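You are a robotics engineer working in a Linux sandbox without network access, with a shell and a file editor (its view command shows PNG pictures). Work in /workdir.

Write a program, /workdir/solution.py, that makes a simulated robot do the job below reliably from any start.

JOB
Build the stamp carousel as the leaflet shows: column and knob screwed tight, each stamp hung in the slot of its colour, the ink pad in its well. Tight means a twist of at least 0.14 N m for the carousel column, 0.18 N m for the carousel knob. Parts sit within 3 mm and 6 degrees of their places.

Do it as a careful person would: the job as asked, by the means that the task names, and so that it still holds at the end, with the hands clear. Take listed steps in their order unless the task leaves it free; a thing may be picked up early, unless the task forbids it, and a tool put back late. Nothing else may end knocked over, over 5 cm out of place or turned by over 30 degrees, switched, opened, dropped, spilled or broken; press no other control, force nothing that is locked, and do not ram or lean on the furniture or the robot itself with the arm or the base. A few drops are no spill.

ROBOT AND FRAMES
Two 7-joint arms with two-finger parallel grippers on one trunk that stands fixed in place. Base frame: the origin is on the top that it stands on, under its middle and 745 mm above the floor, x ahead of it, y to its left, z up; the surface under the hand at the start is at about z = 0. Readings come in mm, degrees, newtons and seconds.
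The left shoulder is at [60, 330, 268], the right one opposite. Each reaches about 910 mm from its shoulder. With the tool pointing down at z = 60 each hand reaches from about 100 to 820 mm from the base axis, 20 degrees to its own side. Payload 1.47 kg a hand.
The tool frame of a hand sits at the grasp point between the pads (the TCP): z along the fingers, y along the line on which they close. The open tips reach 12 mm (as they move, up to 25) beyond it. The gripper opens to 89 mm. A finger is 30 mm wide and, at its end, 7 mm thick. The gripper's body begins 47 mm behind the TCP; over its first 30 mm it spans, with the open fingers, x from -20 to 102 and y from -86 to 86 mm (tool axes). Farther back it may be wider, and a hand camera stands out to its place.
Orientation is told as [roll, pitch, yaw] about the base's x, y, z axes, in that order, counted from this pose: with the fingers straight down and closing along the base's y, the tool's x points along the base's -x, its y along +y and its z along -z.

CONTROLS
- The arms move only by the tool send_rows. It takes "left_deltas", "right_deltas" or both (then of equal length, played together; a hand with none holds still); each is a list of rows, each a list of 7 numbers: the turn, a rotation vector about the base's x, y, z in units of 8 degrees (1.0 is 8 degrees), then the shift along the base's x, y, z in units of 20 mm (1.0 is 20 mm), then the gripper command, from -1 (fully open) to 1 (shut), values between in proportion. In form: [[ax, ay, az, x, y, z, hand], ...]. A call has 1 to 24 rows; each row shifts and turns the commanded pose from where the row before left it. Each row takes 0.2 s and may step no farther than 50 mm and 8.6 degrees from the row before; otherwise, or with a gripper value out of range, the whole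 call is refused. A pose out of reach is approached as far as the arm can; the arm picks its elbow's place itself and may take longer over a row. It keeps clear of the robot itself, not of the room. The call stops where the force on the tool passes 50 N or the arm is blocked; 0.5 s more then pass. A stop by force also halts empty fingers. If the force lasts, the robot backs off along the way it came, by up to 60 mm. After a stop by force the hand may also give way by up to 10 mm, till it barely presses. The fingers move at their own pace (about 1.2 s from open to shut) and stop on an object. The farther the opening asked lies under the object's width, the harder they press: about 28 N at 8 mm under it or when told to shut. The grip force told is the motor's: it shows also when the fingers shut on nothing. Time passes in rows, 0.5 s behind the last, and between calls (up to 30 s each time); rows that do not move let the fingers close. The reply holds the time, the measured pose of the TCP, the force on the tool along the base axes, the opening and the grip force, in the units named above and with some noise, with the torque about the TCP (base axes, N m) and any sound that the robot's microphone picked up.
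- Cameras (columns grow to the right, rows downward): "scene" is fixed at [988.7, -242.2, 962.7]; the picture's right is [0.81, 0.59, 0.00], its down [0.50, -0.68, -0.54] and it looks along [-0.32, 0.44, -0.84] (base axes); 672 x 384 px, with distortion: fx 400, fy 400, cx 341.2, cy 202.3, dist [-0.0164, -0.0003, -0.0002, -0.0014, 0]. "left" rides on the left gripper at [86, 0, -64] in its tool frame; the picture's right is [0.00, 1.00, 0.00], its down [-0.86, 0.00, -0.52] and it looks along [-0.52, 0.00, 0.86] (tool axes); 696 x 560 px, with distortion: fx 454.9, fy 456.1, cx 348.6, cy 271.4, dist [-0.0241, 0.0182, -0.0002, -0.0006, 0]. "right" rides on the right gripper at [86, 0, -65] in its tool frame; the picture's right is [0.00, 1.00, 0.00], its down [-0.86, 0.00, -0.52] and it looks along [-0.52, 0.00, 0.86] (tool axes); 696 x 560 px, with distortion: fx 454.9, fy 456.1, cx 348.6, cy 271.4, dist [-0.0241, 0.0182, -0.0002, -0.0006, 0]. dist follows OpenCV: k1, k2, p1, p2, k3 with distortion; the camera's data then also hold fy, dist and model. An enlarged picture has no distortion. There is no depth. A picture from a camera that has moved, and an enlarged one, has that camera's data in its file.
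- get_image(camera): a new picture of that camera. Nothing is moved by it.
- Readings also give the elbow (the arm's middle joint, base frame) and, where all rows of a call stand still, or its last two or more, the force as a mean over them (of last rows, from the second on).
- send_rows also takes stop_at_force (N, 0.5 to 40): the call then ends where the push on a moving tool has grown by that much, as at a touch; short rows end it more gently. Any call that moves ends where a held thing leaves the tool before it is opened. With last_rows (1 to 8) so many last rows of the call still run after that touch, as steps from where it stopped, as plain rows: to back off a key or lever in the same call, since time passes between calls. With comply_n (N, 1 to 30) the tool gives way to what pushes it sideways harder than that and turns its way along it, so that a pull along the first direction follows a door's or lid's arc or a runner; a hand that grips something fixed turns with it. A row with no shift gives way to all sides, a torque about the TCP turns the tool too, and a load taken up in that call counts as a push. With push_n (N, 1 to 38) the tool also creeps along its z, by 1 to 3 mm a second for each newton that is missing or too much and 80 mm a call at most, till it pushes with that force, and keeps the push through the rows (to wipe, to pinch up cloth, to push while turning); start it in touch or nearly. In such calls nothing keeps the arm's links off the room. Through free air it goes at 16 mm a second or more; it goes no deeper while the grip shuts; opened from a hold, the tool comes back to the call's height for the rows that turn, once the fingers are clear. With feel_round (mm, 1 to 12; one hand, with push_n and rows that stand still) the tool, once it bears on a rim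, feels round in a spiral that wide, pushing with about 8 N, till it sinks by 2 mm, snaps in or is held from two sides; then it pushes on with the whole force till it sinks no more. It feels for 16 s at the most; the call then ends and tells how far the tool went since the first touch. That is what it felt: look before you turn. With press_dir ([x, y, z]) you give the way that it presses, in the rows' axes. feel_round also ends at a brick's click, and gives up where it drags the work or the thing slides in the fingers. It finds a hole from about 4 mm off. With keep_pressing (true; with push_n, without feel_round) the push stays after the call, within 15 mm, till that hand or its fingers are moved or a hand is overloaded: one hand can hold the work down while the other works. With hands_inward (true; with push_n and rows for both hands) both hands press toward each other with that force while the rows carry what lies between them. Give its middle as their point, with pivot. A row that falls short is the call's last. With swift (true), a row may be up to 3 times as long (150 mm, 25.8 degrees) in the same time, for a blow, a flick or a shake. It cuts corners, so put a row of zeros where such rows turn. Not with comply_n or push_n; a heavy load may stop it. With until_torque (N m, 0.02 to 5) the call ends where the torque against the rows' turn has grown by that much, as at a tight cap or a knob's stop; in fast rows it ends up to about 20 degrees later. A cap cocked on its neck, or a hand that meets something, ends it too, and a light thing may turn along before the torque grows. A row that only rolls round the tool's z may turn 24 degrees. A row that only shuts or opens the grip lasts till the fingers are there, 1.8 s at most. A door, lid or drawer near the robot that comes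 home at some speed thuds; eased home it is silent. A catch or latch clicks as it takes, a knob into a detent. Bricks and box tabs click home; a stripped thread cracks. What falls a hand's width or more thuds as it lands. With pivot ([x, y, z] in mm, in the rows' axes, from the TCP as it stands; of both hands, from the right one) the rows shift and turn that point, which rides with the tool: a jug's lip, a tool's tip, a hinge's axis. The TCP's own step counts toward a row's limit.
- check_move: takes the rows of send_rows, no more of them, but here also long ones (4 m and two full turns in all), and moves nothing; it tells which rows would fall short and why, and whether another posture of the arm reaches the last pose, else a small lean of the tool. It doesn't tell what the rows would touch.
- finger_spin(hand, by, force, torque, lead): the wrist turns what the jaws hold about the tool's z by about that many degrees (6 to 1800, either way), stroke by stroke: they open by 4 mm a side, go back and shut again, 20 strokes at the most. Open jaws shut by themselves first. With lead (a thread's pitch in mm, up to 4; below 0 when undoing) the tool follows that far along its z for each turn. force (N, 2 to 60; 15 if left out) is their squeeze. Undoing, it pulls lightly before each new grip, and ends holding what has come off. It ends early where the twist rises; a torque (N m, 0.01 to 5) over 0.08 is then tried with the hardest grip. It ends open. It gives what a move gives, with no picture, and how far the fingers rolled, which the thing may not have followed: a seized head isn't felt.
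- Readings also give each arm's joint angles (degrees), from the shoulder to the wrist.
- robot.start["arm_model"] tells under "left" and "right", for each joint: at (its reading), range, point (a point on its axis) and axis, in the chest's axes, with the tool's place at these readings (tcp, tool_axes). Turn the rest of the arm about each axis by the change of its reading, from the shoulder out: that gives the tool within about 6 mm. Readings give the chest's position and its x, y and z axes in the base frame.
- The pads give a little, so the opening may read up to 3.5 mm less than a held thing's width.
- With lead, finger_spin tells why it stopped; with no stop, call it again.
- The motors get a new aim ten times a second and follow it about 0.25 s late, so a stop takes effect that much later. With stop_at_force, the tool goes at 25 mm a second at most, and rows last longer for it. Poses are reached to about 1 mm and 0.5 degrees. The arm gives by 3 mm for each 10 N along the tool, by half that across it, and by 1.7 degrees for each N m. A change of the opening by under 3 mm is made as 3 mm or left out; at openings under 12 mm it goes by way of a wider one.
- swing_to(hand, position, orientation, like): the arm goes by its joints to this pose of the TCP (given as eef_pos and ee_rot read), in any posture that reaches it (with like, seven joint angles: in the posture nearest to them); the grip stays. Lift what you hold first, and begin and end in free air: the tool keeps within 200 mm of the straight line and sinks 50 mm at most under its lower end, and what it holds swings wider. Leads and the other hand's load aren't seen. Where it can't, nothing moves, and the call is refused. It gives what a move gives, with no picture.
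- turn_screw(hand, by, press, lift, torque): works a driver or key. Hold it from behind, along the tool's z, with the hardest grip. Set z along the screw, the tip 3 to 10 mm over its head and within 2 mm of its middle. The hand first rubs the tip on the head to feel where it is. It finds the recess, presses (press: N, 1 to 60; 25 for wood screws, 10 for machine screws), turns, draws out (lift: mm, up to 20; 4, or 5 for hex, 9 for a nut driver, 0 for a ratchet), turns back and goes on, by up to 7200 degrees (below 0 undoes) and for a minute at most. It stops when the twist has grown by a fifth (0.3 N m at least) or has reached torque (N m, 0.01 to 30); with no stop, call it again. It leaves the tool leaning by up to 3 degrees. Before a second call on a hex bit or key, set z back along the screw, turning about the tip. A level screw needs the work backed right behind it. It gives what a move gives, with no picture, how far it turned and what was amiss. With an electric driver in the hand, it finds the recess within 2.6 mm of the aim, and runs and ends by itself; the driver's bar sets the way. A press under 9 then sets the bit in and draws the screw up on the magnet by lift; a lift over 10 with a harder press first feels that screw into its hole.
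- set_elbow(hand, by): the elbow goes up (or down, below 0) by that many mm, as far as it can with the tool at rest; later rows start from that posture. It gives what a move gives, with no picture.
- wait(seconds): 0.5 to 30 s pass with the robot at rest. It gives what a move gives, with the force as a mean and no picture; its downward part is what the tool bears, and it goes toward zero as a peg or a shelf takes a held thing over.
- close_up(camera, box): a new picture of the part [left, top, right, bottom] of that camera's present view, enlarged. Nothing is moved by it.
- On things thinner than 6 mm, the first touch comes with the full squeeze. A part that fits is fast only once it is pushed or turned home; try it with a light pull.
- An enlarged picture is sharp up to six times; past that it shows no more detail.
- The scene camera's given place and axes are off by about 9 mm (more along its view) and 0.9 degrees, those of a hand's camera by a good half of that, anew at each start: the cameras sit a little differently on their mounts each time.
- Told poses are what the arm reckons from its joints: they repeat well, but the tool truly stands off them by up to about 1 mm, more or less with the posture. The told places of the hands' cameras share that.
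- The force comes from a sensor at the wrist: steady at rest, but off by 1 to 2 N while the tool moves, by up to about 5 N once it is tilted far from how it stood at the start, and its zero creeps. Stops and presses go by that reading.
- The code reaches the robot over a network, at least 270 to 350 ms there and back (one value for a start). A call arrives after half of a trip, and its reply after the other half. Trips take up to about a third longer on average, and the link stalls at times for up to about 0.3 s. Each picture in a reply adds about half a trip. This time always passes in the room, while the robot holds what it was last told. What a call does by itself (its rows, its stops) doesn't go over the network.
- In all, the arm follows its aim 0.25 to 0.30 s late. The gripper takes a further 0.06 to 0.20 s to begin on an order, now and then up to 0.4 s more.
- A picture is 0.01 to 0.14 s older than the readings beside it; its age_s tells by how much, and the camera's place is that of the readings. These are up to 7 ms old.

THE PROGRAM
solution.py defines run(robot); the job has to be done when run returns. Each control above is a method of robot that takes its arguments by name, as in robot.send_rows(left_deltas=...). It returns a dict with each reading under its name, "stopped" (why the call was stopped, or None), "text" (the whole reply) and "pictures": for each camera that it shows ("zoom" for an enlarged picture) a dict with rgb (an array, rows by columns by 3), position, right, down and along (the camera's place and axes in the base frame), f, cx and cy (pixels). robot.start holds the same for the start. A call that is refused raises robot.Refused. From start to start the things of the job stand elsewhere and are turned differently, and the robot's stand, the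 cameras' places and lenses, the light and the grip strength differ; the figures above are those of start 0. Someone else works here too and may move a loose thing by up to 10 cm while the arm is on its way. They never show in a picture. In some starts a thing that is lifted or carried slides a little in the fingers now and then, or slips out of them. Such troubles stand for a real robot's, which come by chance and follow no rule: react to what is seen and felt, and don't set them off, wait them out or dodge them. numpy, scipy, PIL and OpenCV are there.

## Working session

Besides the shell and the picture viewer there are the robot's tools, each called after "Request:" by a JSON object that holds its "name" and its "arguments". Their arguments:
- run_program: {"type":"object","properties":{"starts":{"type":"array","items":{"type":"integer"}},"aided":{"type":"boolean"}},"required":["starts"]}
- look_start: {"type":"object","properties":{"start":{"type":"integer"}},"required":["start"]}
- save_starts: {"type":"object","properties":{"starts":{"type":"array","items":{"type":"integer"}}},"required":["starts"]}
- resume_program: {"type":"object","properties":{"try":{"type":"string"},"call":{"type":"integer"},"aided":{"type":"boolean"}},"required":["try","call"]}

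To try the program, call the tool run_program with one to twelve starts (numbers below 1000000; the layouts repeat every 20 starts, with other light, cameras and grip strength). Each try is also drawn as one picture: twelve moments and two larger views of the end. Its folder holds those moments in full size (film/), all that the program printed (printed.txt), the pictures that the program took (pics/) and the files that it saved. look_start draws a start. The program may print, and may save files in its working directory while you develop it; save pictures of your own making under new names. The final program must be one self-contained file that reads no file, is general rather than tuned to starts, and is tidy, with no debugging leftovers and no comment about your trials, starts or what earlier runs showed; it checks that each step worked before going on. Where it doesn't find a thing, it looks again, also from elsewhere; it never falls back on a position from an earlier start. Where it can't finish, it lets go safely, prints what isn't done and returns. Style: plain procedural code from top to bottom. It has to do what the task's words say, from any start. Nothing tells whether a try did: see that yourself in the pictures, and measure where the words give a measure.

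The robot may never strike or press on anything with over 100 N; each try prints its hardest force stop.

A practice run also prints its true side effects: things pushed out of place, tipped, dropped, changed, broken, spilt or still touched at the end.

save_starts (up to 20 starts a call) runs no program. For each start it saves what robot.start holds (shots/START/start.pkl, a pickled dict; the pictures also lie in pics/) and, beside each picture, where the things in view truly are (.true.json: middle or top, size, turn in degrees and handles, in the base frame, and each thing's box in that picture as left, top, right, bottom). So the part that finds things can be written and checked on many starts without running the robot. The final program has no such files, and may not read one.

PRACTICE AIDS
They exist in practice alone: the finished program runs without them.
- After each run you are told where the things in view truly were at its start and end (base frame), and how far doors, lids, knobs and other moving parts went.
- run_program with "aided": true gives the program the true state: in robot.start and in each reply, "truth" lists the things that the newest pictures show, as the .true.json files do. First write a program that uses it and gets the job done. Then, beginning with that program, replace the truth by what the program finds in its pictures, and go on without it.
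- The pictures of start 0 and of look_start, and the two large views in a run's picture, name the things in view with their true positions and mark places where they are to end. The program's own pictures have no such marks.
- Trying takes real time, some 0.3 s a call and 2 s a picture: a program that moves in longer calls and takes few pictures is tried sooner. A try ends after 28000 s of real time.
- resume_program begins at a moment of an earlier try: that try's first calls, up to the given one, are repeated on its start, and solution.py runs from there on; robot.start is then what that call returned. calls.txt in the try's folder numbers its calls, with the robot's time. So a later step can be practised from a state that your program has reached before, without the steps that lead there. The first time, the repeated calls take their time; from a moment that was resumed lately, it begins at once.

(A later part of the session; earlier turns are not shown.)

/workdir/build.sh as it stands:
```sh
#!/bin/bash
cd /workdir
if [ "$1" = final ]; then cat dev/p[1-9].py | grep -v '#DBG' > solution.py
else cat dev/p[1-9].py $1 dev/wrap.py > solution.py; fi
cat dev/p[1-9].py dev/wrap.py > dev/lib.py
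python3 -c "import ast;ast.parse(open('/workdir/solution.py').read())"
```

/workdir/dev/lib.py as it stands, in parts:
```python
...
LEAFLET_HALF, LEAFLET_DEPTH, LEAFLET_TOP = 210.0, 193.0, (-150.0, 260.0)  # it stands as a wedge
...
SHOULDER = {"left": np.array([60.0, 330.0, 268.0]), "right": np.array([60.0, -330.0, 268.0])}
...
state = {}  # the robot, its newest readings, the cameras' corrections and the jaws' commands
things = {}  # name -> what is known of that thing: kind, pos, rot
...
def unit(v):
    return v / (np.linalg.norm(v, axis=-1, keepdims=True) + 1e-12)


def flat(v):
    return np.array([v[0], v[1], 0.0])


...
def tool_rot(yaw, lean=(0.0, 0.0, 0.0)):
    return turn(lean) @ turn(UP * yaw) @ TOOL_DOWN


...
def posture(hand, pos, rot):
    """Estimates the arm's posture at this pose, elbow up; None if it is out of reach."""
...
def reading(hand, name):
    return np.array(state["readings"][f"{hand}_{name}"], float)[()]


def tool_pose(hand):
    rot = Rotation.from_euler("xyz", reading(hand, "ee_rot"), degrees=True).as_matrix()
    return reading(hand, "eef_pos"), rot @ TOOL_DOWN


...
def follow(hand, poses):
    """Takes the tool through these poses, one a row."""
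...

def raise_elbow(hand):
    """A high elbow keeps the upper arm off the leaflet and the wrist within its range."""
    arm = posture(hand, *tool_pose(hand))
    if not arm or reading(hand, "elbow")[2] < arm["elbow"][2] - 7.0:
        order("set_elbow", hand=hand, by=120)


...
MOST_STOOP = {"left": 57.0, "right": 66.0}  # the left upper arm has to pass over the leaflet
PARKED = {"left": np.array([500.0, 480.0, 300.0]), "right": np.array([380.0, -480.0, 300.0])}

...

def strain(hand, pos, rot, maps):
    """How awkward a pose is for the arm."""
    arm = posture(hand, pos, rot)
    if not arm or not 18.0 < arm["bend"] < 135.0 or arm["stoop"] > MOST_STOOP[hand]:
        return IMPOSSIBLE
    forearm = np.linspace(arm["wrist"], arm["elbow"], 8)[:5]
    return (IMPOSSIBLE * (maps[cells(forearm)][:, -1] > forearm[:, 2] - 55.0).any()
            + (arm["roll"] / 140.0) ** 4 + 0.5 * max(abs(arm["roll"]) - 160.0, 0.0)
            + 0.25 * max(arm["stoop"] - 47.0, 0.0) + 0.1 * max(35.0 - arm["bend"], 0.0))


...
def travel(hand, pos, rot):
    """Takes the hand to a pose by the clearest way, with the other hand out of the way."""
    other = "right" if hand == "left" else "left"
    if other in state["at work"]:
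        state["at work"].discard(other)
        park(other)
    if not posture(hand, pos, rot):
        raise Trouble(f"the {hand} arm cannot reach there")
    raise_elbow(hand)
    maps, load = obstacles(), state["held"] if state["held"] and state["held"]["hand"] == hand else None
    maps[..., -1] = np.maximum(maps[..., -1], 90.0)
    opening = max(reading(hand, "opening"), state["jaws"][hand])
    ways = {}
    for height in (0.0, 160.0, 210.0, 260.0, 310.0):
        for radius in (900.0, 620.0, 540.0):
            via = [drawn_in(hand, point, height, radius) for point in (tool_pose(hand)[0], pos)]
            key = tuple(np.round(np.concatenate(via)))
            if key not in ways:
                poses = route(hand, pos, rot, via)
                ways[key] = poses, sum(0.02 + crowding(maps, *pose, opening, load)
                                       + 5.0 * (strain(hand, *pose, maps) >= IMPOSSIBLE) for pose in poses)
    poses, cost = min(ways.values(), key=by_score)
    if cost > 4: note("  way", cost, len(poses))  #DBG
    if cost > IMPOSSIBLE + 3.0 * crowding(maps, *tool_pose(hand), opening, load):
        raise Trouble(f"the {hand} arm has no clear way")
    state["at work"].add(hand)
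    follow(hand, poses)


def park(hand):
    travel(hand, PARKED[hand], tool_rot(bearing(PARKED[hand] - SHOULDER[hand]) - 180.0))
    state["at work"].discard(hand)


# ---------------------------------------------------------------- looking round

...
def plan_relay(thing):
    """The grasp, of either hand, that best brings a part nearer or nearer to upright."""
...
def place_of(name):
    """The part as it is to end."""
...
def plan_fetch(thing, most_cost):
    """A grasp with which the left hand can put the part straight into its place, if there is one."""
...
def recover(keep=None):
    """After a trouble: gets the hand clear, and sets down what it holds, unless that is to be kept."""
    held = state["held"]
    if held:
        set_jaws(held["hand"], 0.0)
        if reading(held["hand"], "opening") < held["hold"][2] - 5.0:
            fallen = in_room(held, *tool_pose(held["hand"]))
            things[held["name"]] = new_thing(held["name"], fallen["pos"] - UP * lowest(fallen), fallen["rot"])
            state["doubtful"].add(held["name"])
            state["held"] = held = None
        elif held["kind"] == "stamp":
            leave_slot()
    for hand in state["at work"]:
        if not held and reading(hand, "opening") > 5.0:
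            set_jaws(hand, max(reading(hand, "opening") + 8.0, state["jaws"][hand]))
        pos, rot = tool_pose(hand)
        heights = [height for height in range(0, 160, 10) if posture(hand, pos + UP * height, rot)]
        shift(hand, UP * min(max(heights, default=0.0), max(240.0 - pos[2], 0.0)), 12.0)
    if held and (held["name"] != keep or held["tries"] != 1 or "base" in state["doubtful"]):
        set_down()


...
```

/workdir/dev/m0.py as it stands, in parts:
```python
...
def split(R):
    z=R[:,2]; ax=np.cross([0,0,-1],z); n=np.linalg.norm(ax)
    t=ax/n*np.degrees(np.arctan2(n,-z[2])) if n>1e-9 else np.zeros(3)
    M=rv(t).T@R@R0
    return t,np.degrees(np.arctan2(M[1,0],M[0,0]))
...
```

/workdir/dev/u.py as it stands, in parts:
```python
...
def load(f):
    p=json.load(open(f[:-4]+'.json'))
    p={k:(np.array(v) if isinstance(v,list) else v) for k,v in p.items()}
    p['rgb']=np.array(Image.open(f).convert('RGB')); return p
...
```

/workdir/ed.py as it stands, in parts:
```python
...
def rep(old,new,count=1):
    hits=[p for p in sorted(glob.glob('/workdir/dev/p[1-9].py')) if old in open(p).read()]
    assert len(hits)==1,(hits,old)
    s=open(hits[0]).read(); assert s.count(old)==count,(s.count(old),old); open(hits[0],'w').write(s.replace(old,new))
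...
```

```bash
cd /workdir && mkdir -p bak053 && cp dev/p[1-9].py bak053/
cat ed.py; python3 - <<'E'
from ed import *
rep('''    state["at work"].add(hand)
    follow(hand, poses)
''','''    state["at work"].add(hand)
    done = 0
    for count, pose in enumerate(poses, 1):
        low = headroom(hand, posture(hand, *pose)) < 130.0  # the elbow sinks on the way, above all in turns
        if count == len(poses) or (low and done + 8 <= count <= len(poses) - 4):
            follow(hand, poses[done:count])
            done = count
            if low:
                raise_elbow(hand, 3.0 if count == len(poses) else 12.0)
''')
rep('''def raise_elbow(hand):
    """A high elbow keeps the upper arm off the leaflet and the wrist within its range."""
    arm = posture(hand, *tool_pose(hand))
    if not arm or reading(hand, "elbow")[2] < arm["elbow"][2] - 7.0:''','''def raise_elbow(hand, most_sag=7.0):
    """A high elbow keeps the upper arm off the leaflet and the wrist within its range."""
    arm = posture(hand, *tool_pose(hand))
    if not arm or reading(hand, "elbow")[2] < arm["elbow"][2] - most_sag:''')
rep('''def strain(hand, pos, rot, maps):''','''def headroom(hand, arm):
    """How far the axis of the upper arm, in this posture, passes over the leaflet's top edge."""
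    leaflet = things.get("leaflet")
    if hand == "right" or not arm or not leaflet:
        return np.inf
    shoulder, elbow = ((np.array([SHOULDER[hand], arm["elbow"]]) - leaflet["pos"]) @ leaflet["rot"])[:, ::2]
    return np.linalg.det([LEAFLET_TOP - shoulder, unit(elbow - shoulder)])


def strain(hand, pos, rot, maps):''')
rep('''            + 0.25 * max(arm["stoop"] - 47.0, 0.0) + 0.1 * max(35.0 - arm["bend"], 0.0))''','''            + 0.25 * max(arm["stoop"] - 47.0, 0.0) + 0.1 * max(35.0 - arm["bend"], 0.0)
            + max(LEAST_HEADROOM - headroom(hand, arm), 0.0))''')
rep('''PARKED = {''','''LEAST_HEADROOM = 74.0  # a little more than half the upper arm's thickness
PARKED = {''')
E
./build.sh; cat > dev/t78.py <<'E'
import pickle,glob,os,sys,re,numpy as np
sys.path.insert(0,'/workdir/dev'); import lib
from lib import *
for d in sorted(sum([glob.glob('/workdir/runs/%s'%r) for r in sys.argv[1:]],[])):
    if not os.path.exists(d+'/log.pkl'): continue
    L=pickle.load(open(d+'/log.pkl','rb'))
    for m in re.finditer(r'^(\d+) \S+ plan (\S+(?: stamp)?) (direct|relay) left \[.*?\] (\S+) (\S+) \[(.*?)\] \[(\S+) \[(.*?)\]\]',open(d+'/out.txt').read(),re.M):
        n=int(m[1]); name=m[2]
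        a,b=pickle.loads(L['snaps'][n]); state.update(a); things.clear(); things.update(b); state['ground']=L['ground']; state['readings']=L['log'][n-1][2]
        pos=np.array(m[6].split(),float); rot=tool_rot(float(m[7]),np.array(m[8].split(),float))
        h=headroom('left',posture('left',pos,rot))
        if h>74 or name not in things: continue
        out=[]
        for H in (0.0,74.0):
            lib.LEAST_HEADROOM=H
            g=plan_fetch(things[name],8.0); kind='direct'
            if not g: g=plan_relay(things[name]); kind='relay'
            out.append('none' if not g else '%s %s lean %d cost %.1f h %.0f'%(kind,g['hand'],g['lean'],g['cost'],headroom(g['hand'],posture(g['hand'],g['pos'],g['rot']))))
        print(d[-8:],name,m[3],m[4],'h %.0f'%h,'|',' | '.join(out),flush=True)
E
(python3 dev/t78.py '043*' > /tmp/a.txt &  python3 dev/t78.py '042*' > /tmp/b.txt; wait); cat /tmp/a.txt /tmp/b.txt
```

```text
"""helpers to edit the source parts"""
import re,glob
def rep(old,new,count=1):
    hits=[p for p in sorted(glob.glob('/workdir/dev/p[1-9].py')) if old in open(p).read()]
    assert len(hits)==1,(hits,old)
    s=open(hits[0]).read(); assert s.count(old)==count,(s.count(old),old); open(hits[0],'w').write(s.replace(old,new))
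def fun(name,new):
    """replace a whole function (new may be empty or hold several)"""
    for p in sorted(glob.glob('/workdir/dev/p[1-9].py')):
        s=open(p).read(); m=re.search(r'^def %s\(.*?(?=^\S|\Z)'%name,s,re.S|re.M)
        if m:
            m=re.search(r'^def %s\(.*?\n(?:(?:[ \t].*)?\n)*'%name,s if s.endswith('\n') else s+'\n',re.M)
            body=m.group(0); tail=body[len(body.rstrip('\n')):]
            open(p,'w').write(s[:m.start()]+(new.strip('\n')+tail if new.strip() else '')+s[m.end():]); return
    raise KeyError(name)
start802 yellow stamp relay 15 h 70 | relay left lean 15 cost 4.2 h 70 | relay left lean 15 cost 4.0 h 90
start806 dish direct 20 h 72 | direct left lean 20 cost 5.4 h 72 | relay right lean 0 cost 1.4 h inf
start806 green stamp direct -20 h 68 | direct left lean -20 cost 3.1 h 68 | direct left lean -20 cost 3.2 h 75
start806 red stamp relay 15 h 67 | relay left lean 15 cost 3.9 h 67 | relay left lean 25 cost 4.7 h 76
start809 teal stamp direct 12 h 69 | direct left lean 12 cost 2.9 h 69 | relay left lean 15 cost 2.3 h 75
start815 dish direct 12 h 73 | direct left lean 12 cost 4.3 h 73 | direct left lean 20 cost 4.0 h 85
start815 purple stamp direct 0 h 69 | direct left lean 0 cost 2.6 h 69 | direct left lean 12 cost 0.8 h 88
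start816 purple stamp direct 0 h 69 | direct left lean 0 cost 2.5 h 69 | direct left lean 12 cost 0.7 h 95
start818 yellow stamp relay 15 h 74 | relay left lean 15 cost 3.8 h 74 | relay left lean 15 cost 4.2 h 74
start819 orange stamp direct 12 h 71 | direct left lean 12 cost 2.8 h 71 | relay left lean 15 cost 2.2 h 78
start805 knob direct 30 h 74 | direct left lean 30 cost 4.8 h 74 | direct left lean 30 cost 5.3 h 74
start810 blue stamp relay 15 h 73 | relay left lean 15 cost 2.7 h 73 | relay left lean 25 cost 2.2 h 80
start813 pink stamp relay 15 h 74 | relay left lean 15 cost 6.6 h 73 | relay left lean 15 cost 7.1 h 73
start814 dish direct 20 h 73 | direct left lean 20 cost 5.5 h 73 | direct left lean 20 cost 6.1 h 73
start814 blue stamp direct 0 h 74 | direct left lean 0 cost 1.4 h 74 | direct left lean 0 cost 1.8 h 74
start814 orange stamp relay -25 h 71 | relay left lean -25 cost 5.0 h 71 | relay left lean -15 cost 6.1 h 76
start817 green stamp relay 0 h 69 | relay left lean 0 cost 4.3 h 69 | relay left lean 15 cost 3.5 h 74
```

```bash
cd /workdir && sed -n '/^def held_thing/,/^def measure_held/p;/^def let_go/,/^def levelled/p' dev/p5.py; sed -n '/^def rehang/,/^def leave_slot/p;/^def stand_upright/,/^def run_in/p;/^def place_of/,/^def placing_rots/p' dev/p6.py
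```

```text
def held_thing():
    """The held part where it now is; it must still be between the fingers."""
    held = state["held"]
    if reading(held["hand"], "opening") < held["hold"][2] - 5.0:
        raise Trouble(f"the {held['name']} slipped out of the fingers")
    return in_room(held, *tool_pose(held["hand"]))


def measure_held(view, blockers=()):
def let_go(spare=SPARE):
    thing = held_thing()
    set_jaws(thing["hand"], thing["hold"][2] + spare)
    state["held"] = None
    state["failed"].pop(thing["name"], None)
    things[thing["name"]] = new_thing(thing["name"], thing["pos"], thing["rot"])
    shift(thing["hand"], UP * 20.0, 7.0)
    shift(thing["hand"], UP * (LIFT - 20.0))


# ---------------------------------------------------------------- setting things down

def levelled(up, yaw):
def place_of(name):
    """The part as it is to end."""
    base = things["base"]
    if name in STAMPS:
        wheel, rot = things["wheel"], turn(UP * 45.0 * STAMPS.index(name))
        pos = wheel["pos"] + wheel["rot"] @ rot[:, 0] * HANG_RADIUS - UP * HANG_DEPTH
        return new_thing(name, pos, turn(UP * bearing(wheel["rot"] @ rot[:, 0])))
    spot = [*WELL, WELL_FLOOR] if name == "pad" else [*STUD, STACK[name][0]]
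    return new_thing(name, base["pos"] + base["rot"] @ spot, base["rot"])


def on_lips(place):
    """A stamp as it hangs askew when its head has stopped short, on the lips of its slot."""
    outward, across, _ = place["rot"].T
    return moved(place, outward * 3.0, across * -7.0, about=on_axis(place, HANG_DEPTH + PLATE_TOP))


def way_in(place):
    """Where a part hovers, and any other points that it passes, on the way to its place."""
    if place["kind"] == "stamp":
        entry = place["pos"] + place["rot"][:, 0] * (ENTRY_RADIUS - HANG_RADIUS) + UP * ENTRY_RISE
        return [entry + UP * 55.0, entry, place["pos"], place["pos"] + UP * LIFT]
    top = {"column": STUD_TOP, "pad": BASE_TOP}.get(place["name"], COLUMN_TOP)
    return [flat(place["pos"]) + UP * (top + 22.0), place["pos"]]


def placing_rots(held, place):
def rehang(name):
    """Feels for a stamp that may ride on its slot's lips, and hangs it anew; tells whether it was there."""
    place, hold, maps = place_of(name), HOLDS["stamp"][0], obstacles_for(name)
    pos, opening = grasp_pose(place, hold, heading(0.0), 0.0)[0], hold[2] + SLOT_SPARE
    rot = min((tool_rot(bearing(place["rot"][:, 0]) + more) for more in (0, 180)),
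              key=lambda rot: pose_cost("left", [pos], rot, opening, maps))
    state["jaws"]["left"] = opening
    travel("left", pos + UP * HOVER, rot)
    if close_in("left", pos, rot) > 3.0 or abs(set_jaws("left", 0.0) - hold[2]) > 4.0:
        set_jaws("left", opening)
        shift("left", UP * HOVER)
        return False
    state["held"] = as_held(place, "left", hold, *tool_pose("left"))
    things.pop(name, None)
    shift("left", UP * 5.0, 2.5)
    slide_home(name)
    lower_stamp(name)
    return True


def leave_slot():
def stand_upright(name):
    """Pinches from two sides a threaded part that may lean on its stud; tells whether it was there."""
    width, pos = HOLDS[name][0][2], grasp_pose(place_of(name), HOLDS[name][0], heading(0.0), 0.0)[0]
    reach_round(name, pos, tool_rot(bearing(pos - SHOULDER["left"]) - 270.0), FULL_OPENING - SPARE)
    for angle in (0.0, 90.0, 90.0):
        roll(angle)
        is_there = abs(set_jaws("left", 0.0) - width) < 4.0
        set_jaws("left", FULL_OPENING)
    shift("left", UP * LIFT)
    return is_there


def run_in(name, angle):
```

```bash
cd /workdir && sed -n '/^def distrust/,/^def [a-z_]*(.*):$/p' dev/p3.py dev/p2.py | head -12; grep -n "del things\|things.pop" dev/p[1-9].py; python3 - <<'E'
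from ed import *
rep('''            state["doubtful"].add(held["name"])
            state["held"] = held = None
''','''            state["doubtful"].add(held["name"])
            if np.linalg.norm(flat(fallen["pos"] - place_of(held["name"])["pos"])) < 25.0:
                state["tried"].add(held["name"])  # it may have dropped into its place
            state["held"] = held = None
''')
E
./build.sh
```

```text
def distrust(thing):
    """Takes note that a thing is to be sought again, and rather elsewhere than at this pose."""
    state["refuted"].setdefault(thing["name"], []).append(thing["pos"])
    state["doubtful"].add(thing["name"])


def find(names, views, least=0.4):
dev/p5.py:237:            del things[name]
dev/p6.py:288:    things.pop(name, None)
```

Request:
{"name": "run_program", "arguments": {"starts": [1103,1108,1109,1126,1119,1114,1102,1115,1117,1110]}}

```text
start 1103: the program ran to its end; ended at 1392 s after 655 calls; force stops 0; side effects: none; picture: runs/054_start1103/film.png
truly, at the start (base frame, mm): stamp carousel base middle [599.0, 270.0, 16.0], turned -81.0 degrees; bearing ring middle [574.0, 25.0, 21.0], turned 6.0 degrees; red office stamp middle [564.0, 706.0, 30.0], turned -142.0 degrees; orange office stamp middle [629.0, 722.0, 13.0], turned 1.0 degrees; yellow office stamp middle [631.0, 627.0, 38.0], turned -118.0 degrees; green office stamp middle [710.0, 658.0, 30.0], turned -120.0 degrees; teal office stamp middle [474.0, 731.0, 13.0], turned -173.0 degrees; blue office stamp middle [521.0, 493.0, 38.0], turned -139.0 degrees; purple office stamp middle [487.0, 595.0, 38.0], turned 119.0 degrees; pink office stamp middle [628.0, 513.0, 38.0], turned -140.0 degrees; slotted wheel middle [482.0, -195.0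, 22.0], turned -149.0 degrees; spacer sleeve middle [495.0, 17.0, 16.0], turned 6.0 degrees; clip dish middle [671.0, -143.0, 15.0], turned 101.0 degrees; blue ink pad tin middle [413.0, 587.0, 18.0], turned 173.0 degrees; carousel column middle [420.0, 9.0, 67.0], turned 6.0 degrees; carousel knob middle [678.0, -63.0, 24.0], turned 22.0 degrees
truly, at the end (base frame, mm): stamp carousel base middle [598.0, 270.0, 16.0], turned -81.0 degrees; red office stamp middle [534.0, 307.0, 73.0], turned -136.0 degrees; orange office stamp middle [556.0, 269.0, 73.0], turned 18.0 degrees; yellow office stamp middle [598.0, 258.0, 73.0], turned 136.0 degrees; green office stamp middle [638.0, 279.0, 73.0], turned -6.0 degrees; teal office stamp middle [650.0, 323.0, 73.0], turned 116.0 degrees; blue office stamp middle [626.0, 361.0, 73.0], turned -96.0 degrees; purple office stamp middle [584.0, 372.0, 73.0], turned -5.0 degrees; pink office stamp middle [545.0, 351.0, 73.0], turned 166.0 degrees; slotted wheel middle [591.0, 315.0, 90.0], turned -82.0 degrees; clip dish middle [591.0, 314.0, 128.0], turned -75.0 degrees; blue ink pad tin middle [593.0, 184.0, 22.0], turned 99.0 degrees; carousel knob middle [591.0, 315.0, 141.0], turned -18.0 degrees; stamp board middle [540.0, 555.0, 4.0], turned 90.0 degrees; stamp carousel leaflet middle [255.0, 254.0, 133.0], turned 90.0 degrees; yellow t-shirt middle [229.0, 674.0, 30.0], its own corners (two of the hem, then the upper outer ends) [[247.0, 771.0, 6.0], [305.0, 621.0, 7.0], [265.0, 631.0, 6.0], [185.0, 754.0, 9.0]], the middle of its top edge [222.0, 646.0, 8.0], 22% lying open
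column: the column does not come to bear on its seat
dish: stopped in row 14 (right hand): the held thing left the tool; the commanded pose is now the measured one
yellow stamp: stopped in row 8 (left hand): the held thing left the tool; the commanded pose is now the measured one
teal stamp: stopped in row 8 (left hand): the held thing left the tool; the commanded pose is now the measured one
The carousel is built.

start 1108: the program ran to its end; ended at 1330 s after 614 calls; force stops 0; side effects: none; picture: runs/054_start1108/film.png
truly, at the start (base frame, mm): stamp carousel base middle [615.0, 214.0, 16.0], turned -15.0 degrees; bearing ring middle [590.0, 20.0, 21.0], turned 0.0 degrees; red office stamp middle [512.0, 626.0, 38.0], turned -95.0 degrees; orange office stamp middle [626.0, 599.0, 38.0], turned -144.0 degrees; yellow office stamp middle [427.0, 490.0, 38.0], turned 14.0 degrees; green office stamp middle [636.0, 536.0, 38.0], turned -115.0 degrees; teal office stamp middle [412.0, 543.0, 38.0], turned 1.0 degrees; blue office stamp middle [520.0, 544.0, 38.0], turned -133.0 degrees; purple office stamp middle [733.0, 504.0, 13.0], turned 102.0 degrees; pink office stamp middle [528.0, 746.0, 13.0], turned -10.0 degrees; slotted wheel middle [475.0, -176.0, 22.0], turned -97.0 degrees; spacer sleeve middle [638.0, -29.0, 16.0], turned 72.0 degrees; clip dish middle [629.0, -86.0, 15.0], turned 91.0 degrees; blue ink pad tin middle [718.0, 633.0, 14.0], turned -164.0 degrees; carousel column middle [435.0, 20.0, 67.0], turned 0.0 degrees; carousel knob middle [686.0, -69.0, 24.0], turned 5.0 degrees
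truly, at the end (base frame, mm): stamp carousel base middle [615.0, 214.0, 16.0], turned -15.0 degrees; red office stamp middle [556.0, 170.0, 73.0], turned 130.0 degrees; orange office stamp middle [599.0, 175.0, 73.0], turned 128.0 degrees; yellow office stamp middle [627.0, 210.0, 73.0], turned -76.0 degrees; green office stamp middle [623.0, 253.0, 73.0], turned -177.0 degrees; teal office stamp middle [587.0, 281.0, 73.0], turned 83.0 degrees; blue office stamp middle [544.0, 275.0, 73.0], turned 106.0 degrees; purple office stamp middle [517.0, 240.0, 73.0], turned 86.0 degrees; pink office stamp middle [521.0, 197.0, 73.0], turned -72.0 degrees; slotted wheel middle [572.0, 225.0, 90.0], turned -16.0 degrees; clip dish middle [571.0, 226.0, 128.0], turned 90.0 degrees; blue ink pad tin middle [692.0, 173.0, 22.0], turned 165.0 degrees; carousel knob middle [571.0, 226.0, 141.0], turned -49.0 degrees; stamp board middle [531.0, 565.0, 4.0], turned 86.0 degrees; stamp carousel leaflet middle [260.0, 245.0, 133.0], turned 90.0 degrees; yellow t-shirt middle [229.0, 674.0, 30.0], its own corners (two of the hem, then the upper outer ends) [[247.0, 771.0, 6.0], [305.0, 621.0, 7.0], [265.0, 631.0, 6.0], [185.0, 754.0, 9.0]], the middle of its top edge [222.0, 646.0, 8.0], 22% lying open
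pink stamp: stopped in row 8 (left hand): the held thing left the tool; the commanded pose is now the measured one
pad: the pad slipped out of the fingers
The carousel is built.

start 1109: the program ran to its end; ended at 1186 s after 566 calls; force stops 0; side effects: none; picture: runs/054_start1109/film.png
truly, at the start (base frame, mm): stamp carousel base middle [563.0, 257.0, 16.0], turned 77.0 degrees; bearing ring middle [590.0, 20.0, 21.0], turned 0.0 degrees; red office stamp middle [531.0, 561.0, 38.0], turned 55.0 degrees; orange office stamp middle [492.0, 617.0, 38.0], turned 97.0 degrees; yellow office stamp middle [405.0, 645.0, 38.0], turned 166.0 degrees; green office stamp middle [639.0, 528.0, 38.0], turned 36.0 degrees; teal office stamp middle [694.0, 715.0, 30.0], turned -137.0 degrees; blue office stamp middle [713.0, 605.0, 30.0], turned 144.0 degrees; purple office stamp middle [456.0, 510.0, 38.0], turned 147.0 degrees; pink office stamp middle [393.0, 487.0, 38.0], turned 67.0 degrees; slotted wheel middle [475.0, -174.0, 22.0], turned -156.0 degrees; spacer sleeve middle [557.0, -27.0, 16.0], turned -164.0 degrees; clip dish middle [713.0, -196.0, 11.0], turned 176.0 degrees; blue ink pad tin middle [506.0, 698.0, 15.0], turned 22.0 degrees; carousel column middle [435.0, 20.0, 67.0], turned 0.0 degrees; carousel knob middle [619.0, -91.0, 24.0], turned 21.0 degrees
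truly, at the end (base frame, mm): stamp carousel base middle [563.0, 257.0, 16.0], turned 77.0 degrees; red office stamp middle [610.0, 200.0, 73.0], turned 10.0 degrees; orange office stamp middle [602.0, 243.0, 73.0], turned 100.0 degrees; yellow office stamp middle [568.0, 270.0, 73.0], turned -162.0 degrees; green office stamp middle [524.0, 262.0, 73.0], turned -39.0 degrees; teal office stamp middle [498.0, 226.0, 73.0], turned 124.0 degrees; blue office stamp middle [504.0, 183.0, 73.0], turned 146.0 degrees; purple office stamp middle [540.0, 156.0, 73.0], turned 11.0 degrees; pink office stamp middle [584.0, 164.0, 73.0], turned -23.0 degrees; slotted wheel middle [553.0, 213.0, 90.0], turned 76.0 degrees; clip dish middle [553.0, 213.0, 128.0], turned 52.0 degrees; blue ink pad tin middle [602.0, 335.0, 22.0], turned 77.0 degrees; carousel knob middle [553.0, 213.0, 141.0], turned 35.0 degrees; stamp board middle [540.0, 555.0, 4.0], turned 90.0 degrees; stamp carousel leaflet middle [261.0, 235.0, 133.0], turned 92.0 degrees; yellow t-shirt middle [229.0, 674.0, 30.0], its own corners (two of the hem, then the upper outer ends) [[247.0, 771.0, 6.0], [305.0, 621.0, 7.0], [265.0, 631.0, 6.0], [185.0, 754.0, 9.0]], the middle of its top edge [222.0, 646.0, 8.0], 22% lying open
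sleeve: stopped in row 8 (left hand): the held thing left the tool; the commanded pose is now the measured one
dish: stopped in row 19 (right hand): the held thing left the tool; the commanded pose is now the measured one
The carousel is built.

start 1126: the program ran to its end; ended at 1138 s after 553 calls; force stops 0; side effects: none; picture: runs/054_start1126/film.png
truly, at the start (base frame, mm): stamp carousel base middle [555.0, 242.0, 16.0], turned -87.0 degrees; bearing ring middle [590.0, 20.0, 21.0], turned 0.0 degrees; red office stamp middle [750.0, 477.0, 13.0], turned 71.0 degrees; orange office stamp middle [696.0, 712.0, 30.0], turned -167.0 degrees; yellow office stamp middle [530.0, 712.0, 30.0], turned 25.0 degrees; green office stamp middle [711.0, 660.0, 30.0], turned -67.0 degrees; teal office stamp middle [505.0, 608.0, 38.0], turned 48.0 degrees; blue office stamp middle [439.0, 532.0, 38.0], turned -62.0 degrees; purple office stamp middle [681.0, 554.0, 38.0], turned -140.0 degrees; pink office stamp middle [556.0, 644.0, 38.0], turned 104.0 degrees; slotted wheel middle [472.0, -103.0, 22.0], turned 100.0 degrees; spacer sleeve middle [634.0, 9.0, 16.0], turned -34.0 degrees; clip dish middle [660.0, -129.0, 15.0], turned 173.0 degrees; blue ink pad tin middle [581.0, 466.0, 18.0], turned -171.0 degrees; carousel column middle [435.0, 20.0, 67.0], turned 0.0 degrees; carousel knob middle [592.0, -59.0, 24.0], turned -94.0 degrees
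truly, at the end (base frame, mm): stamp carousel base middle [555.0, 242.0, 16.0], turned -87.0 degrees; red office stamp middle [496.0, 284.0, 73.0], turned 112.0 degrees; orange office stamp middle [513.0, 243.0, 73.0], turned -167.0 degrees; yellow office stamp middle [555.0, 230.0, 73.0], turned -107.0 degrees; green office stamp middle [596.0, 248.0, 73.0], turned 15.0 degrees; teal office stamp middle [611.0, 290.0, 73.0], turned 23.0 degrees; blue office stamp middle [591.0, 330.0, 73.0], turned -43.0 degrees; purple office stamp middle [550.0, 344.0, 73.0], turned -62.0 degrees; pink office stamp middle [510.0, 325.0, 73.0], turned -13.0 degrees; slotted wheel middle [553.0, 287.0, 90.0], turned -87.0 degrees; clip dish middle [553.0, 286.0, 128.0], turned -113.0 degrees; blue ink pad tin middle [540.0, 157.0, 22.0], turned 93.0 degrees; carousel knob middle [552.0, 287.0, 141.0], turned -86.0 degrees; stamp board middle [540.0, 555.0, 4.0], turned 90.0 degrees; stamp carousel leaflet middle [258.0, 235.0, 133.0], turned 95.0 degrees; yellow t-shirt middle [229.0, 674.0, 30.0], its own corners (two of the hem, then the upper outer ends) [[247.0, 771.0, 6.0], [305.0, 621.0, 7.0], [265.0, 631.0, 6.0], [185.0, 754.0, 9.0]], the middle of its top edge [222.0, 646.0, 8.0], 22% lying open
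The carousel is built.

start 1119: the program ran to its end; ended at 1235 s after 556 calls; force stops 0; side effects: none; picture: runs/054_start1119/film.png
truly, at the start (base frame, mm): stamp carousel base middle [559.0, 245.0, 16.0], turned -142.0 degrees; bearing ring middle [590.0, 20.0, 21.0], turned 0.0 degrees; red office stamp middle [709.0, 620.0, 30.0], turned 74.0 degrees; orange office stamp middle [715.0, 674.0, 30.0], turned -2.0 degrees; yellow office stamp middle [426.0, 562.0, 38.0], turned 68.0 degrees; green office stamp middle [456.0, 652.0, 38.0], turned 167.0 degrees; teal office stamp middle [556.0, 708.0, 30.0], turned -138.0 degrees; blue office stamp middle [575.0, 576.0, 38.0], turned 133.0 degrees; purple office stamp middle [662.0, 528.0, 38.0], turned 142.0 degrees; pink office stamp middle [714.0, 470.0, 30.0], turned 48.0 degrees; slotted wheel middle [481.0, -174.0, 22.0], turned 80.0 degrees; spacer sleeve middle [510.0, 20.0, 16.0], turned 0.0 degrees; clip dish middle [657.0, -111.0, 15.0], turned -5.0 degrees; blue ink pad tin middle [433.0, 474.0, 18.0], turned -149.0 degrees; carousel column middle [435.0, 20.0, 67.0], turned 0.0 degrees; carousel knob middle [688.0, -47.0, 24.0], turned -178.0 degrees
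truly, at the end (base frame, mm): stamp carousel base middle [559.0, 245.0, 16.0], turned -142.0 degrees; red office stamp middle [561.0, 319.0, 73.0], turned -41.0 degrees; orange office stamp middle [537.0, 280.0, 73.0], turned -88.0 degrees; yellow office stamp middle [549.0, 238.0, 73.0], turned 72.0 degrees; green office stamp middle [588.0, 216.0, 73.0], turned 22.0 degrees; teal office stamp middle [629.0, 227.0, 73.0], turned 136.0 degrees; blue office stamp middle [652.0, 264.0, 73.0], turned 95.0 degrees; purple office stamp middle [642.0, 307.0, 73.0], turned -167.0 degrees; pink office stamp middle [604.0, 330.0, 73.0], turned 116.0 degrees; slotted wheel middle [595.0, 272.0, 90.0], turned -143.0 degrees; clip dish middle [595.0, 273.0, 128.0], turned 76.0 degrees; blue ink pad tin middle [480.0, 209.0, 22.0], turned 38.0 degrees; carousel knob middle [595.0, 273.0, 141.0], turned -160.0 degrees; stamp board middle [533.0, 546.0, 4.0], turned 92.0 degrees; stamp carousel leaflet middle [262.0, 241.0, 133.0], turned 90.0 degrees; yellow t-shirt middle [229.0, 674.0, 30.0], its own corners (two of the hem, then the upper outer ends) [[247.0, 771.0, 6.0], [305.0, 621.0, 7.0], [265.0, 631.0, 6.0], [185.0, 754.0, 9.0]], the middle of its top edge [222.0, 646.0, 8.0], 22% lying open
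pink stamp: the pink stamp is not seen in its place
The carousel is built.

start 1114: the program ran to its end; ended at 1118 s after 531 calls; force stops 0; side effects: none; picture: runs/054_start1114/film.png
truly, at the start (base frame, mm): stamp carousel base middle [551.0, 262.0, 16.0], turned 4.0 degrees; bearing ring middle [590.0, 20.0, 21.0], turned 0.0 degrees; red office stamp middle [528.0, 703.0, 30.0], turned 133.0 degrees; orange office stamp middle [651.0, 737.0, 13.0], turned 174.0 degrees; yellow office stamp middle [469.0, 660.0, 38.0], turned 46.0 degrees; green office stamp middle [567.0, 516.0, 38.0], turned -162.0 degrees; teal office stamp middle [572.0, 628.0, 38.0], turned -151.0 degrees; blue office stamp middle [705.0, 546.0, 30.0], turned 128.0 degrees; purple office stamp middle [649.0, 622.0, 38.0], turned -80.0 degrees; pink office stamp middle [598.0, 692.0, 30.0], turned -76.0 degrees; slotted wheel middle [472.0, -103.0, 22.0], turned 100.0 degrees; spacer sleeve middle [601.0, -222.0, 8.0], turned -8.0 degrees; clip dish middle [650.0, -115.0, 15.0], turned 18.0 degrees; blue ink pad tin middle [421.0, 529.0, 18.0], turned -135.0 degrees; carousel column middle [435.0, 20.0, 67.0], turned 0.0 degrees; carousel knob middle [670.0, -47.0, 24.0], turned 77.0 degrees
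truly, at the end (base frame, mm): stamp carousel base middle [551.0, 263.0, 16.0], turned 3.0 degrees; red office stamp middle [510.0, 202.0, 73.0], turned 32.0 degrees; orange office stamp middle [550.0, 221.0, 73.0], turned 53.0 degrees; yellow office stamp middle [563.0, 265.0, 73.0], turned 5.0 degrees; green office stamp middle [544.0, 304.0, 73.0], turned -129.0 degrees; teal office stamp middle [502.0, 319.0, 73.0], turned 93.0 degrees; blue office stamp middle [463.0, 298.0, 73.0], turned 72.0 degrees; purple office stamp middle [449.0, 256.0, 73.0], turned -106.0 degrees; pink office stamp middle [468.0, 217.0, 73.0], turned -56.0 degrees; slotted wheel middle [506.0, 260.0, 90.0], turned 4.0 degrees; clip dish middle [507.0, 260.0, 128.0], turned 29.0 degrees; blue ink pad tin middle [637.0, 248.0, 22.0], turned -176.0 degrees; carousel knob middle [506.0, 260.0, 141.0], turned 74.0 degrees; stamp board middle [540.0, 555.0, 4.0], turned 90.0 degrees; stamp carousel leaflet middle [261.0, 248.0, 133.0], turned 92.0 degrees; yellow t-shirt middle [229.0, 674.0, 30.0], its own corners (two of the hem, then the upper outer ends) [[247.0, 771.0, 6.0], [305.0, 621.0, 7.0], [265.0, 631.0, 6.0], [185.0, 754.0, 9.0]], the middle of its top edge [222.0, 646.0, 8.0], 22% lying open
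The carousel is built.

start 1102: the program ran to its end; ended at 1450 s after 669 calls; force stops 0; side effects: none; picture: runs/054_start1102/film.png
truly, at the start (base frame, mm): stamp carousel base middle [553.0, 268.0, 16.0], turned 10.0 degrees; bearing ring middle [590.0, 20.0, 21.0], turned 0.0 degrees; red office stamp middle [577.0, 532.0, 38.0], turned -155.0 degrees; orange office stamp middle [705.0, 608.0, 30.0], turned 177.0 degrees; yellow office stamp middle [749.0, 525.0, 13.0], turned -89.0 degrees; green office stamp middle [437.0, 592.0, 38.0], turned -56.0 degrees; teal office stamp middle [451.0, 466.0, 38.0], turned 59.0 degrees; blue office stamp middle [584.0, 483.0, 38.0], turned -172.0 degrees; purple office stamp middle [603.0, 726.0, 13.0], turned -167.0 degrees; pink office stamp middle [711.0, 690.0, 30.0], turned -21.0 degrees; slotted wheel middle [472.0, -103.0, 22.0], turned 100.0 degrees; spacer sleeve middle [587.0, -223.0, 8.0], turned 64.0 degrees; clip dish middle [701.0, -114.0, 13.0], turned -167.0 degrees; blue ink pad tin middle [487.0, 672.0, 18.0], turned 110.0 degrees; carousel column middle [435.0, 20.0, 67.0], turned 0.0 degrees; carousel knob middle [603.0, -101.0, 24.0], turned -169.0 degrees
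truly, at the end (base frame, mm): stamp carousel base middle [554.0, 269.0, 16.0], turned 10.0 degrees; red office stamp middle [518.0, 204.0, 73.0], turned 110.0 degrees; orange office stamp middle [556.0, 227.0, 73.0], turned -96.0 degrees; yellow office stamp middle [565.0, 270.0, 73.0], turned 100.0 degrees; green office stamp middle [542.0, 308.0, 73.0], turned -46.0 degrees; teal office stamp middle [499.0, 318.0, 73.0], turned -35.0 degrees; blue office stamp middle [461.0, 295.0, 73.0], turned 159.0 degrees; purple office stamp middle [452.0, 250.0, 73.0], turned 85.0 degrees; pink office stamp middle [476.0, 214.0, 73.0], turned 22.0 degrees; slotted wheel middle [509.0, 261.0, 90.0], turned 10.0 degrees; clip dish middle [509.0, 261.0, 128.0], turned -15.0 degrees; blue ink pad tin middle [641.0, 263.0, 22.0], turned 10.0 degrees; carousel knob middle [509.0, 261.0, 141.0], turned -154.0 degrees; stamp board middle [540.0, 555.0, 4.0], turned 90.0 degrees; stamp carousel leaflet middle [259.0, 251.0, 133.0], turned 86.0 degrees; yellow t-shirt middle [229.0, 674.0, 30.0], its own corners (two of the hem, then the upper outer ends) [[247.0, 771.0, 6.0], [305.0, 621.0, 7.0], [265.0, 631.0, 6.0], [185.0, 754.0, 9.0]], the middle of its top edge [222.0, 646.0, 8.0], 22% lying open
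sleeve: the fingers did not get hold of the sleeve
blue stamp: stopped in row 9 (left hand): the held thing left the tool; the commanded pose is now the measured one
purple stamp: stopped in row 4 (left hand): the held thing left the tool; the commanded pose is now the measured one
The carousel is built.

start 1115: the program ran to its end; ended at 1175 s after 555 calls; force stops 0; side effects: none; picture: runs/054_start1115/film.png
truly, at the start (base frame, mm): stamp carousel base middle [617.0, 227.0, 16.0], turned -112.0 degrees; bearing ring middle [590.0, 20.0, 21.0], turned 0.0 degrees; red office stamp middle [711.0, 617.0, 30.0], turned -121.0 degrees; orange office stamp middle [700.0, 695.0, 30.0], turned -110.0 degrees; yellow office stamp middle [512.0, 663.0, 38.0], turned -145.0 degrees; green office stamp middle [666.0, 468.0, 38.0], turned 110.0 degrees; teal office stamp middle [500.0, 568.0, 38.0], turned -106.0 degrees; blue office stamp middle [585.0, 557.0, 38.0], turned 150.0 degrees; purple office stamp middle [712.0, 560.0, 30.0], turned 38.0 degrees; pink office stamp middle [416.0, 649.0, 38.0], turned 174.0 degrees; slotted wheel middle [489.0, -148.0, 22.0], turned 18.0 degrees; spacer sleeve middle [482.0, -8.0, 16.0], turned 179.0 degrees; clip dish middle [635.0, -120.0, 15.0], turned 79.0 degrees; blue ink pad tin middle [408.0, 580.0, 18.0], turned -92.0 degrees; carousel column middle [435.0, 20.0, 67.0], turned 0.0 degrees; carousel knob middle [714.0, -74.0, 16.0], turned -127.0 degrees
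truly, at the end (base frame, mm): stamp carousel base middle [617.0, 227.0, 16.0], turned -112.0 degrees; red office stamp middle [582.0, 291.0, 73.0], turned -170.0 degrees; orange office stamp middle [581.0, 247.0, 73.0], turned -123.0 degrees; yellow office stamp middle [611.0, 216.0, 73.0], turned -109.0 degrees; green office stamp middle [654.0, 215.0, 73.0], turned 26.0 degrees; teal office stamp middle [687.0, 244.0, 73.0], turned -128.0 degrees; blue office stamp middle [688.0, 289.0, 73.0], turned 142.0 degrees; purple office stamp middle [658.0, 319.0, 73.0], turned -137.0 degrees; pink office stamp middle [614.0, 322.0, 73.0], turned 59.0 degrees; slotted wheel middle [634.0, 268.0, 90.0], turned -114.0 degrees; clip dish middle [634.0, 268.0, 128.0], turned 136.0 degrees; blue ink pad tin middle [567.0, 156.0, 22.0], turned 68.0 degrees; carousel knob middle [634.0, 269.0, 141.0], turned 161.0 degrees; stamp board middle [540.0, 555.0, 4.0], turned 90.0 degrees; stamp carousel leaflet middle [254.0, 238.0, 133.0], turned 86.0 degrees; yellow t-shirt middle [229.0, 674.0, 30.0], its own corners (two of the hem, then the upper outer ends) [[247.0, 771.0, 6.0], [305.0, 621.0, 7.0], [265.0, 631.0, 6.0], [185.0, 754.0, 9.0]], the middle of its top edge [222.0, 646.0, 8.0], 22% lying open
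dish: the fingers did not get hold of the dish
The carousel is built.

start 1117: the program ran to its end; ended at 1166 s after 536 calls; force stops 0; side effects: none; picture: runs/054_start1117/film.png
truly, at the start (base frame, mm): stamp carousel base middle [588.0, 238.0, 16.0], turned 31.0 degrees; bearing ring middle [590.0, 20.0, 21.0], turned 0.0 degrees; red office stamp middle [708.0, 677.0, 30.0], turned 127.0 degrees; orange office stamp middle [633.0, 601.0, 38.0], turned 23.0 degrees; yellow office stamp middle [508.0, 643.0, 38.0], turned 67.0 degrees; green office stamp middle [745.0, 568.0, 13.0], turned -97.0 degrees; teal office stamp middle [654.0, 485.0, 38.0], turned 49.0 degrees; blue office stamp middle [714.0, 492.0, 30.0], turned -77.0 degrees; purple office stamp middle [645.0, 555.0, 38.0], turned 90.0 degrees; pink office stamp middle [568.0, 593.0, 38.0], turned -57.0 degrees; slotted wheel middle [472.0, -103.0, 22.0], turned 100.0 degrees; spacer sleeve middle [573.0, -224.0, 8.0], turned -5.0 degrees; clip dish middle [666.0, -191.0, 14.0], turned 0.0 degrees; blue ink pad tin middle [410.0, 543.0, 18.0], turned -166.0 degrees; carousel column middle [435.0, 20.0, 67.0], turned 0.0 degrees; carousel knob middle [636.0, -132.0, 24.0], turned -13.0 degrees
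truly, at the end (base frame, mm): stamp carousel base middle [588.0, 238.0, 16.0], turned 31.0 degrees; red office stamp middle [581.0, 164.0, 73.0], turned -114.0 degrees; orange office stamp middle [606.0, 201.0, 73.0], turned -21.0 degrees; yellow office stamp middle [599.0, 245.0, 73.0], turned 99.0 degrees; green office stamp middle [563.0, 271.0, 73.0], turned -40.0 degrees; teal office stamp middle [519.0, 262.0, 73.0], turned -22.0 degrees; blue office stamp middle [494.0, 226.0, 73.0], turned -90.0 degrees; purple office stamp middle [500.0, 183.0, 73.0], turned 32.0 degrees; pink office stamp middle [537.0, 157.0, 73.0], turned -174.0 degrees; slotted wheel middle [549.0, 214.0, 90.0], turned 32.0 degrees; clip dish middle [550.0, 214.0, 128.0], turned 167.0 degrees; blue ink pad tin middle [671.0, 265.0, 22.0], turned -148.0 degrees; carousel knob middle [550.0, 214.0, 141.0], turned 65.0 degrees; stamp board middle [540.0, 555.0, 4.0], turned 90.0 degrees; stamp carousel leaflet middle [260.0, 245.0, 133.0], turned 90.0 degrees; yellow t-shirt middle [229.0, 674.0, 30.0], its own corners (two of the hem, then the upper outer ends) [[247.0, 771.0, 6.0], [305.0, 621.0, 7.0], [265.0, 631.0, 6.0], [185.0, 754.0, 9.0]], the middle of its top edge [222.0, 646.0, 8.0], 22% lying open
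The carousel is built.

start 1110: the program ran to its end; ended at 1623 s after 737 calls; force stops 0; side effects: none; picture: runs/054_start1110/film.png
truly, at the start (base frame, mm): stamp carousel base middle [589.0, 253.0, 16.0], turned 179.0 degrees; bearing ring middle [578.0, 23.0, 21.0], turned 3.0 degrees; red office stamp middle [582.0, 581.0, 38.0], turned 158.0 degrees; orange office stamp middle [490.0, 508.0, 38.0], turned -105.0 degrees; yellow office stamp middle [362.0, 543.0, 30.0], turned -137.0 degrees; green office stamp middle [345.0, 480.0, 13.0], turned -81.0 degrees; teal office stamp middle [749.0, 553.0, 13.0], turned 94.0 degrees; blue office stamp middle [714.0, 691.0, 30.0], turned -35.0 degrees; purple office stamp middle [601.0, 695.0, 30.0], turned -178.0 degrees; pink office stamp middle [426.0, 645.0, 38.0], turned 11.0 degrees; slotted wheel middle [505.0, -132.0, 22.0], turned -66.0 degrees; spacer sleeve middle [632.0, 3.0, 16.0], turned -149.0 degrees; clip dish middle [707.0, -152.0, 12.0], turned 68.0 degrees; blue ink pad tin middle [507.0, 686.0, 16.0], turned -170.0 degrees; carousel column middle [423.0, 16.0, 67.0], turned 3.0 degrees; carousel knob middle [668.0, -48.0, 24.0], turned 139.0 degrees
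truly, at the end (base frame, mm): stamp carousel base middle [589.0, 253.0, 16.0], turned 179.0 degrees; red office stamp middle [633.0, 310.0, 73.0], turned -144.0 degrees; orange office stamp middle [593.0, 293.0, 73.0], turned 179.0 degrees; yellow office stamp middle [577.0, 251.0, 73.0], turned -167.0 degrees; green office stamp middle [593.0, 211.0, 73.0], turned -114.0 degrees; teal office stamp middle [635.0, 194.0, 73.0], turned -30.0 degrees; blue office stamp middle [675.0, 211.0, 73.0], turned 135.0 degrees; purple office stamp middle [691.0, 252.0, 73.0], turned 149.0 degrees; pink office stamp middle [674.0, 293.0, 73.0], turned 26.0 degrees; slotted wheel middle [634.0, 252.0, 90.0], turned -180.0 degrees; clip dish middle [634.0, 252.0, 128.0], turned 68.0 degrees; blue ink pad tin middle [505.0, 274.0, 22.0], turned 179.0 degrees; carousel column middle [634.0, 252.0, 78.0], turned 46.0 degrees; carousel knob middle [634.0, 252.0, 141.0], turned 159.0 degrees; stamp board middle [540.0, 555.0, 4.0], turned 90.0 degrees; stamp carousel leaflet middle [260.0, 245.0, 133.0], turned 90.0 degrees
dish: stopped in row 5 (right hand): the held thing left the tool; the commanded pose is now the measured one
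dish: the fingers did not get hold of the dish
knob: the knob slipped out of the fingers
The carousel is built.
```

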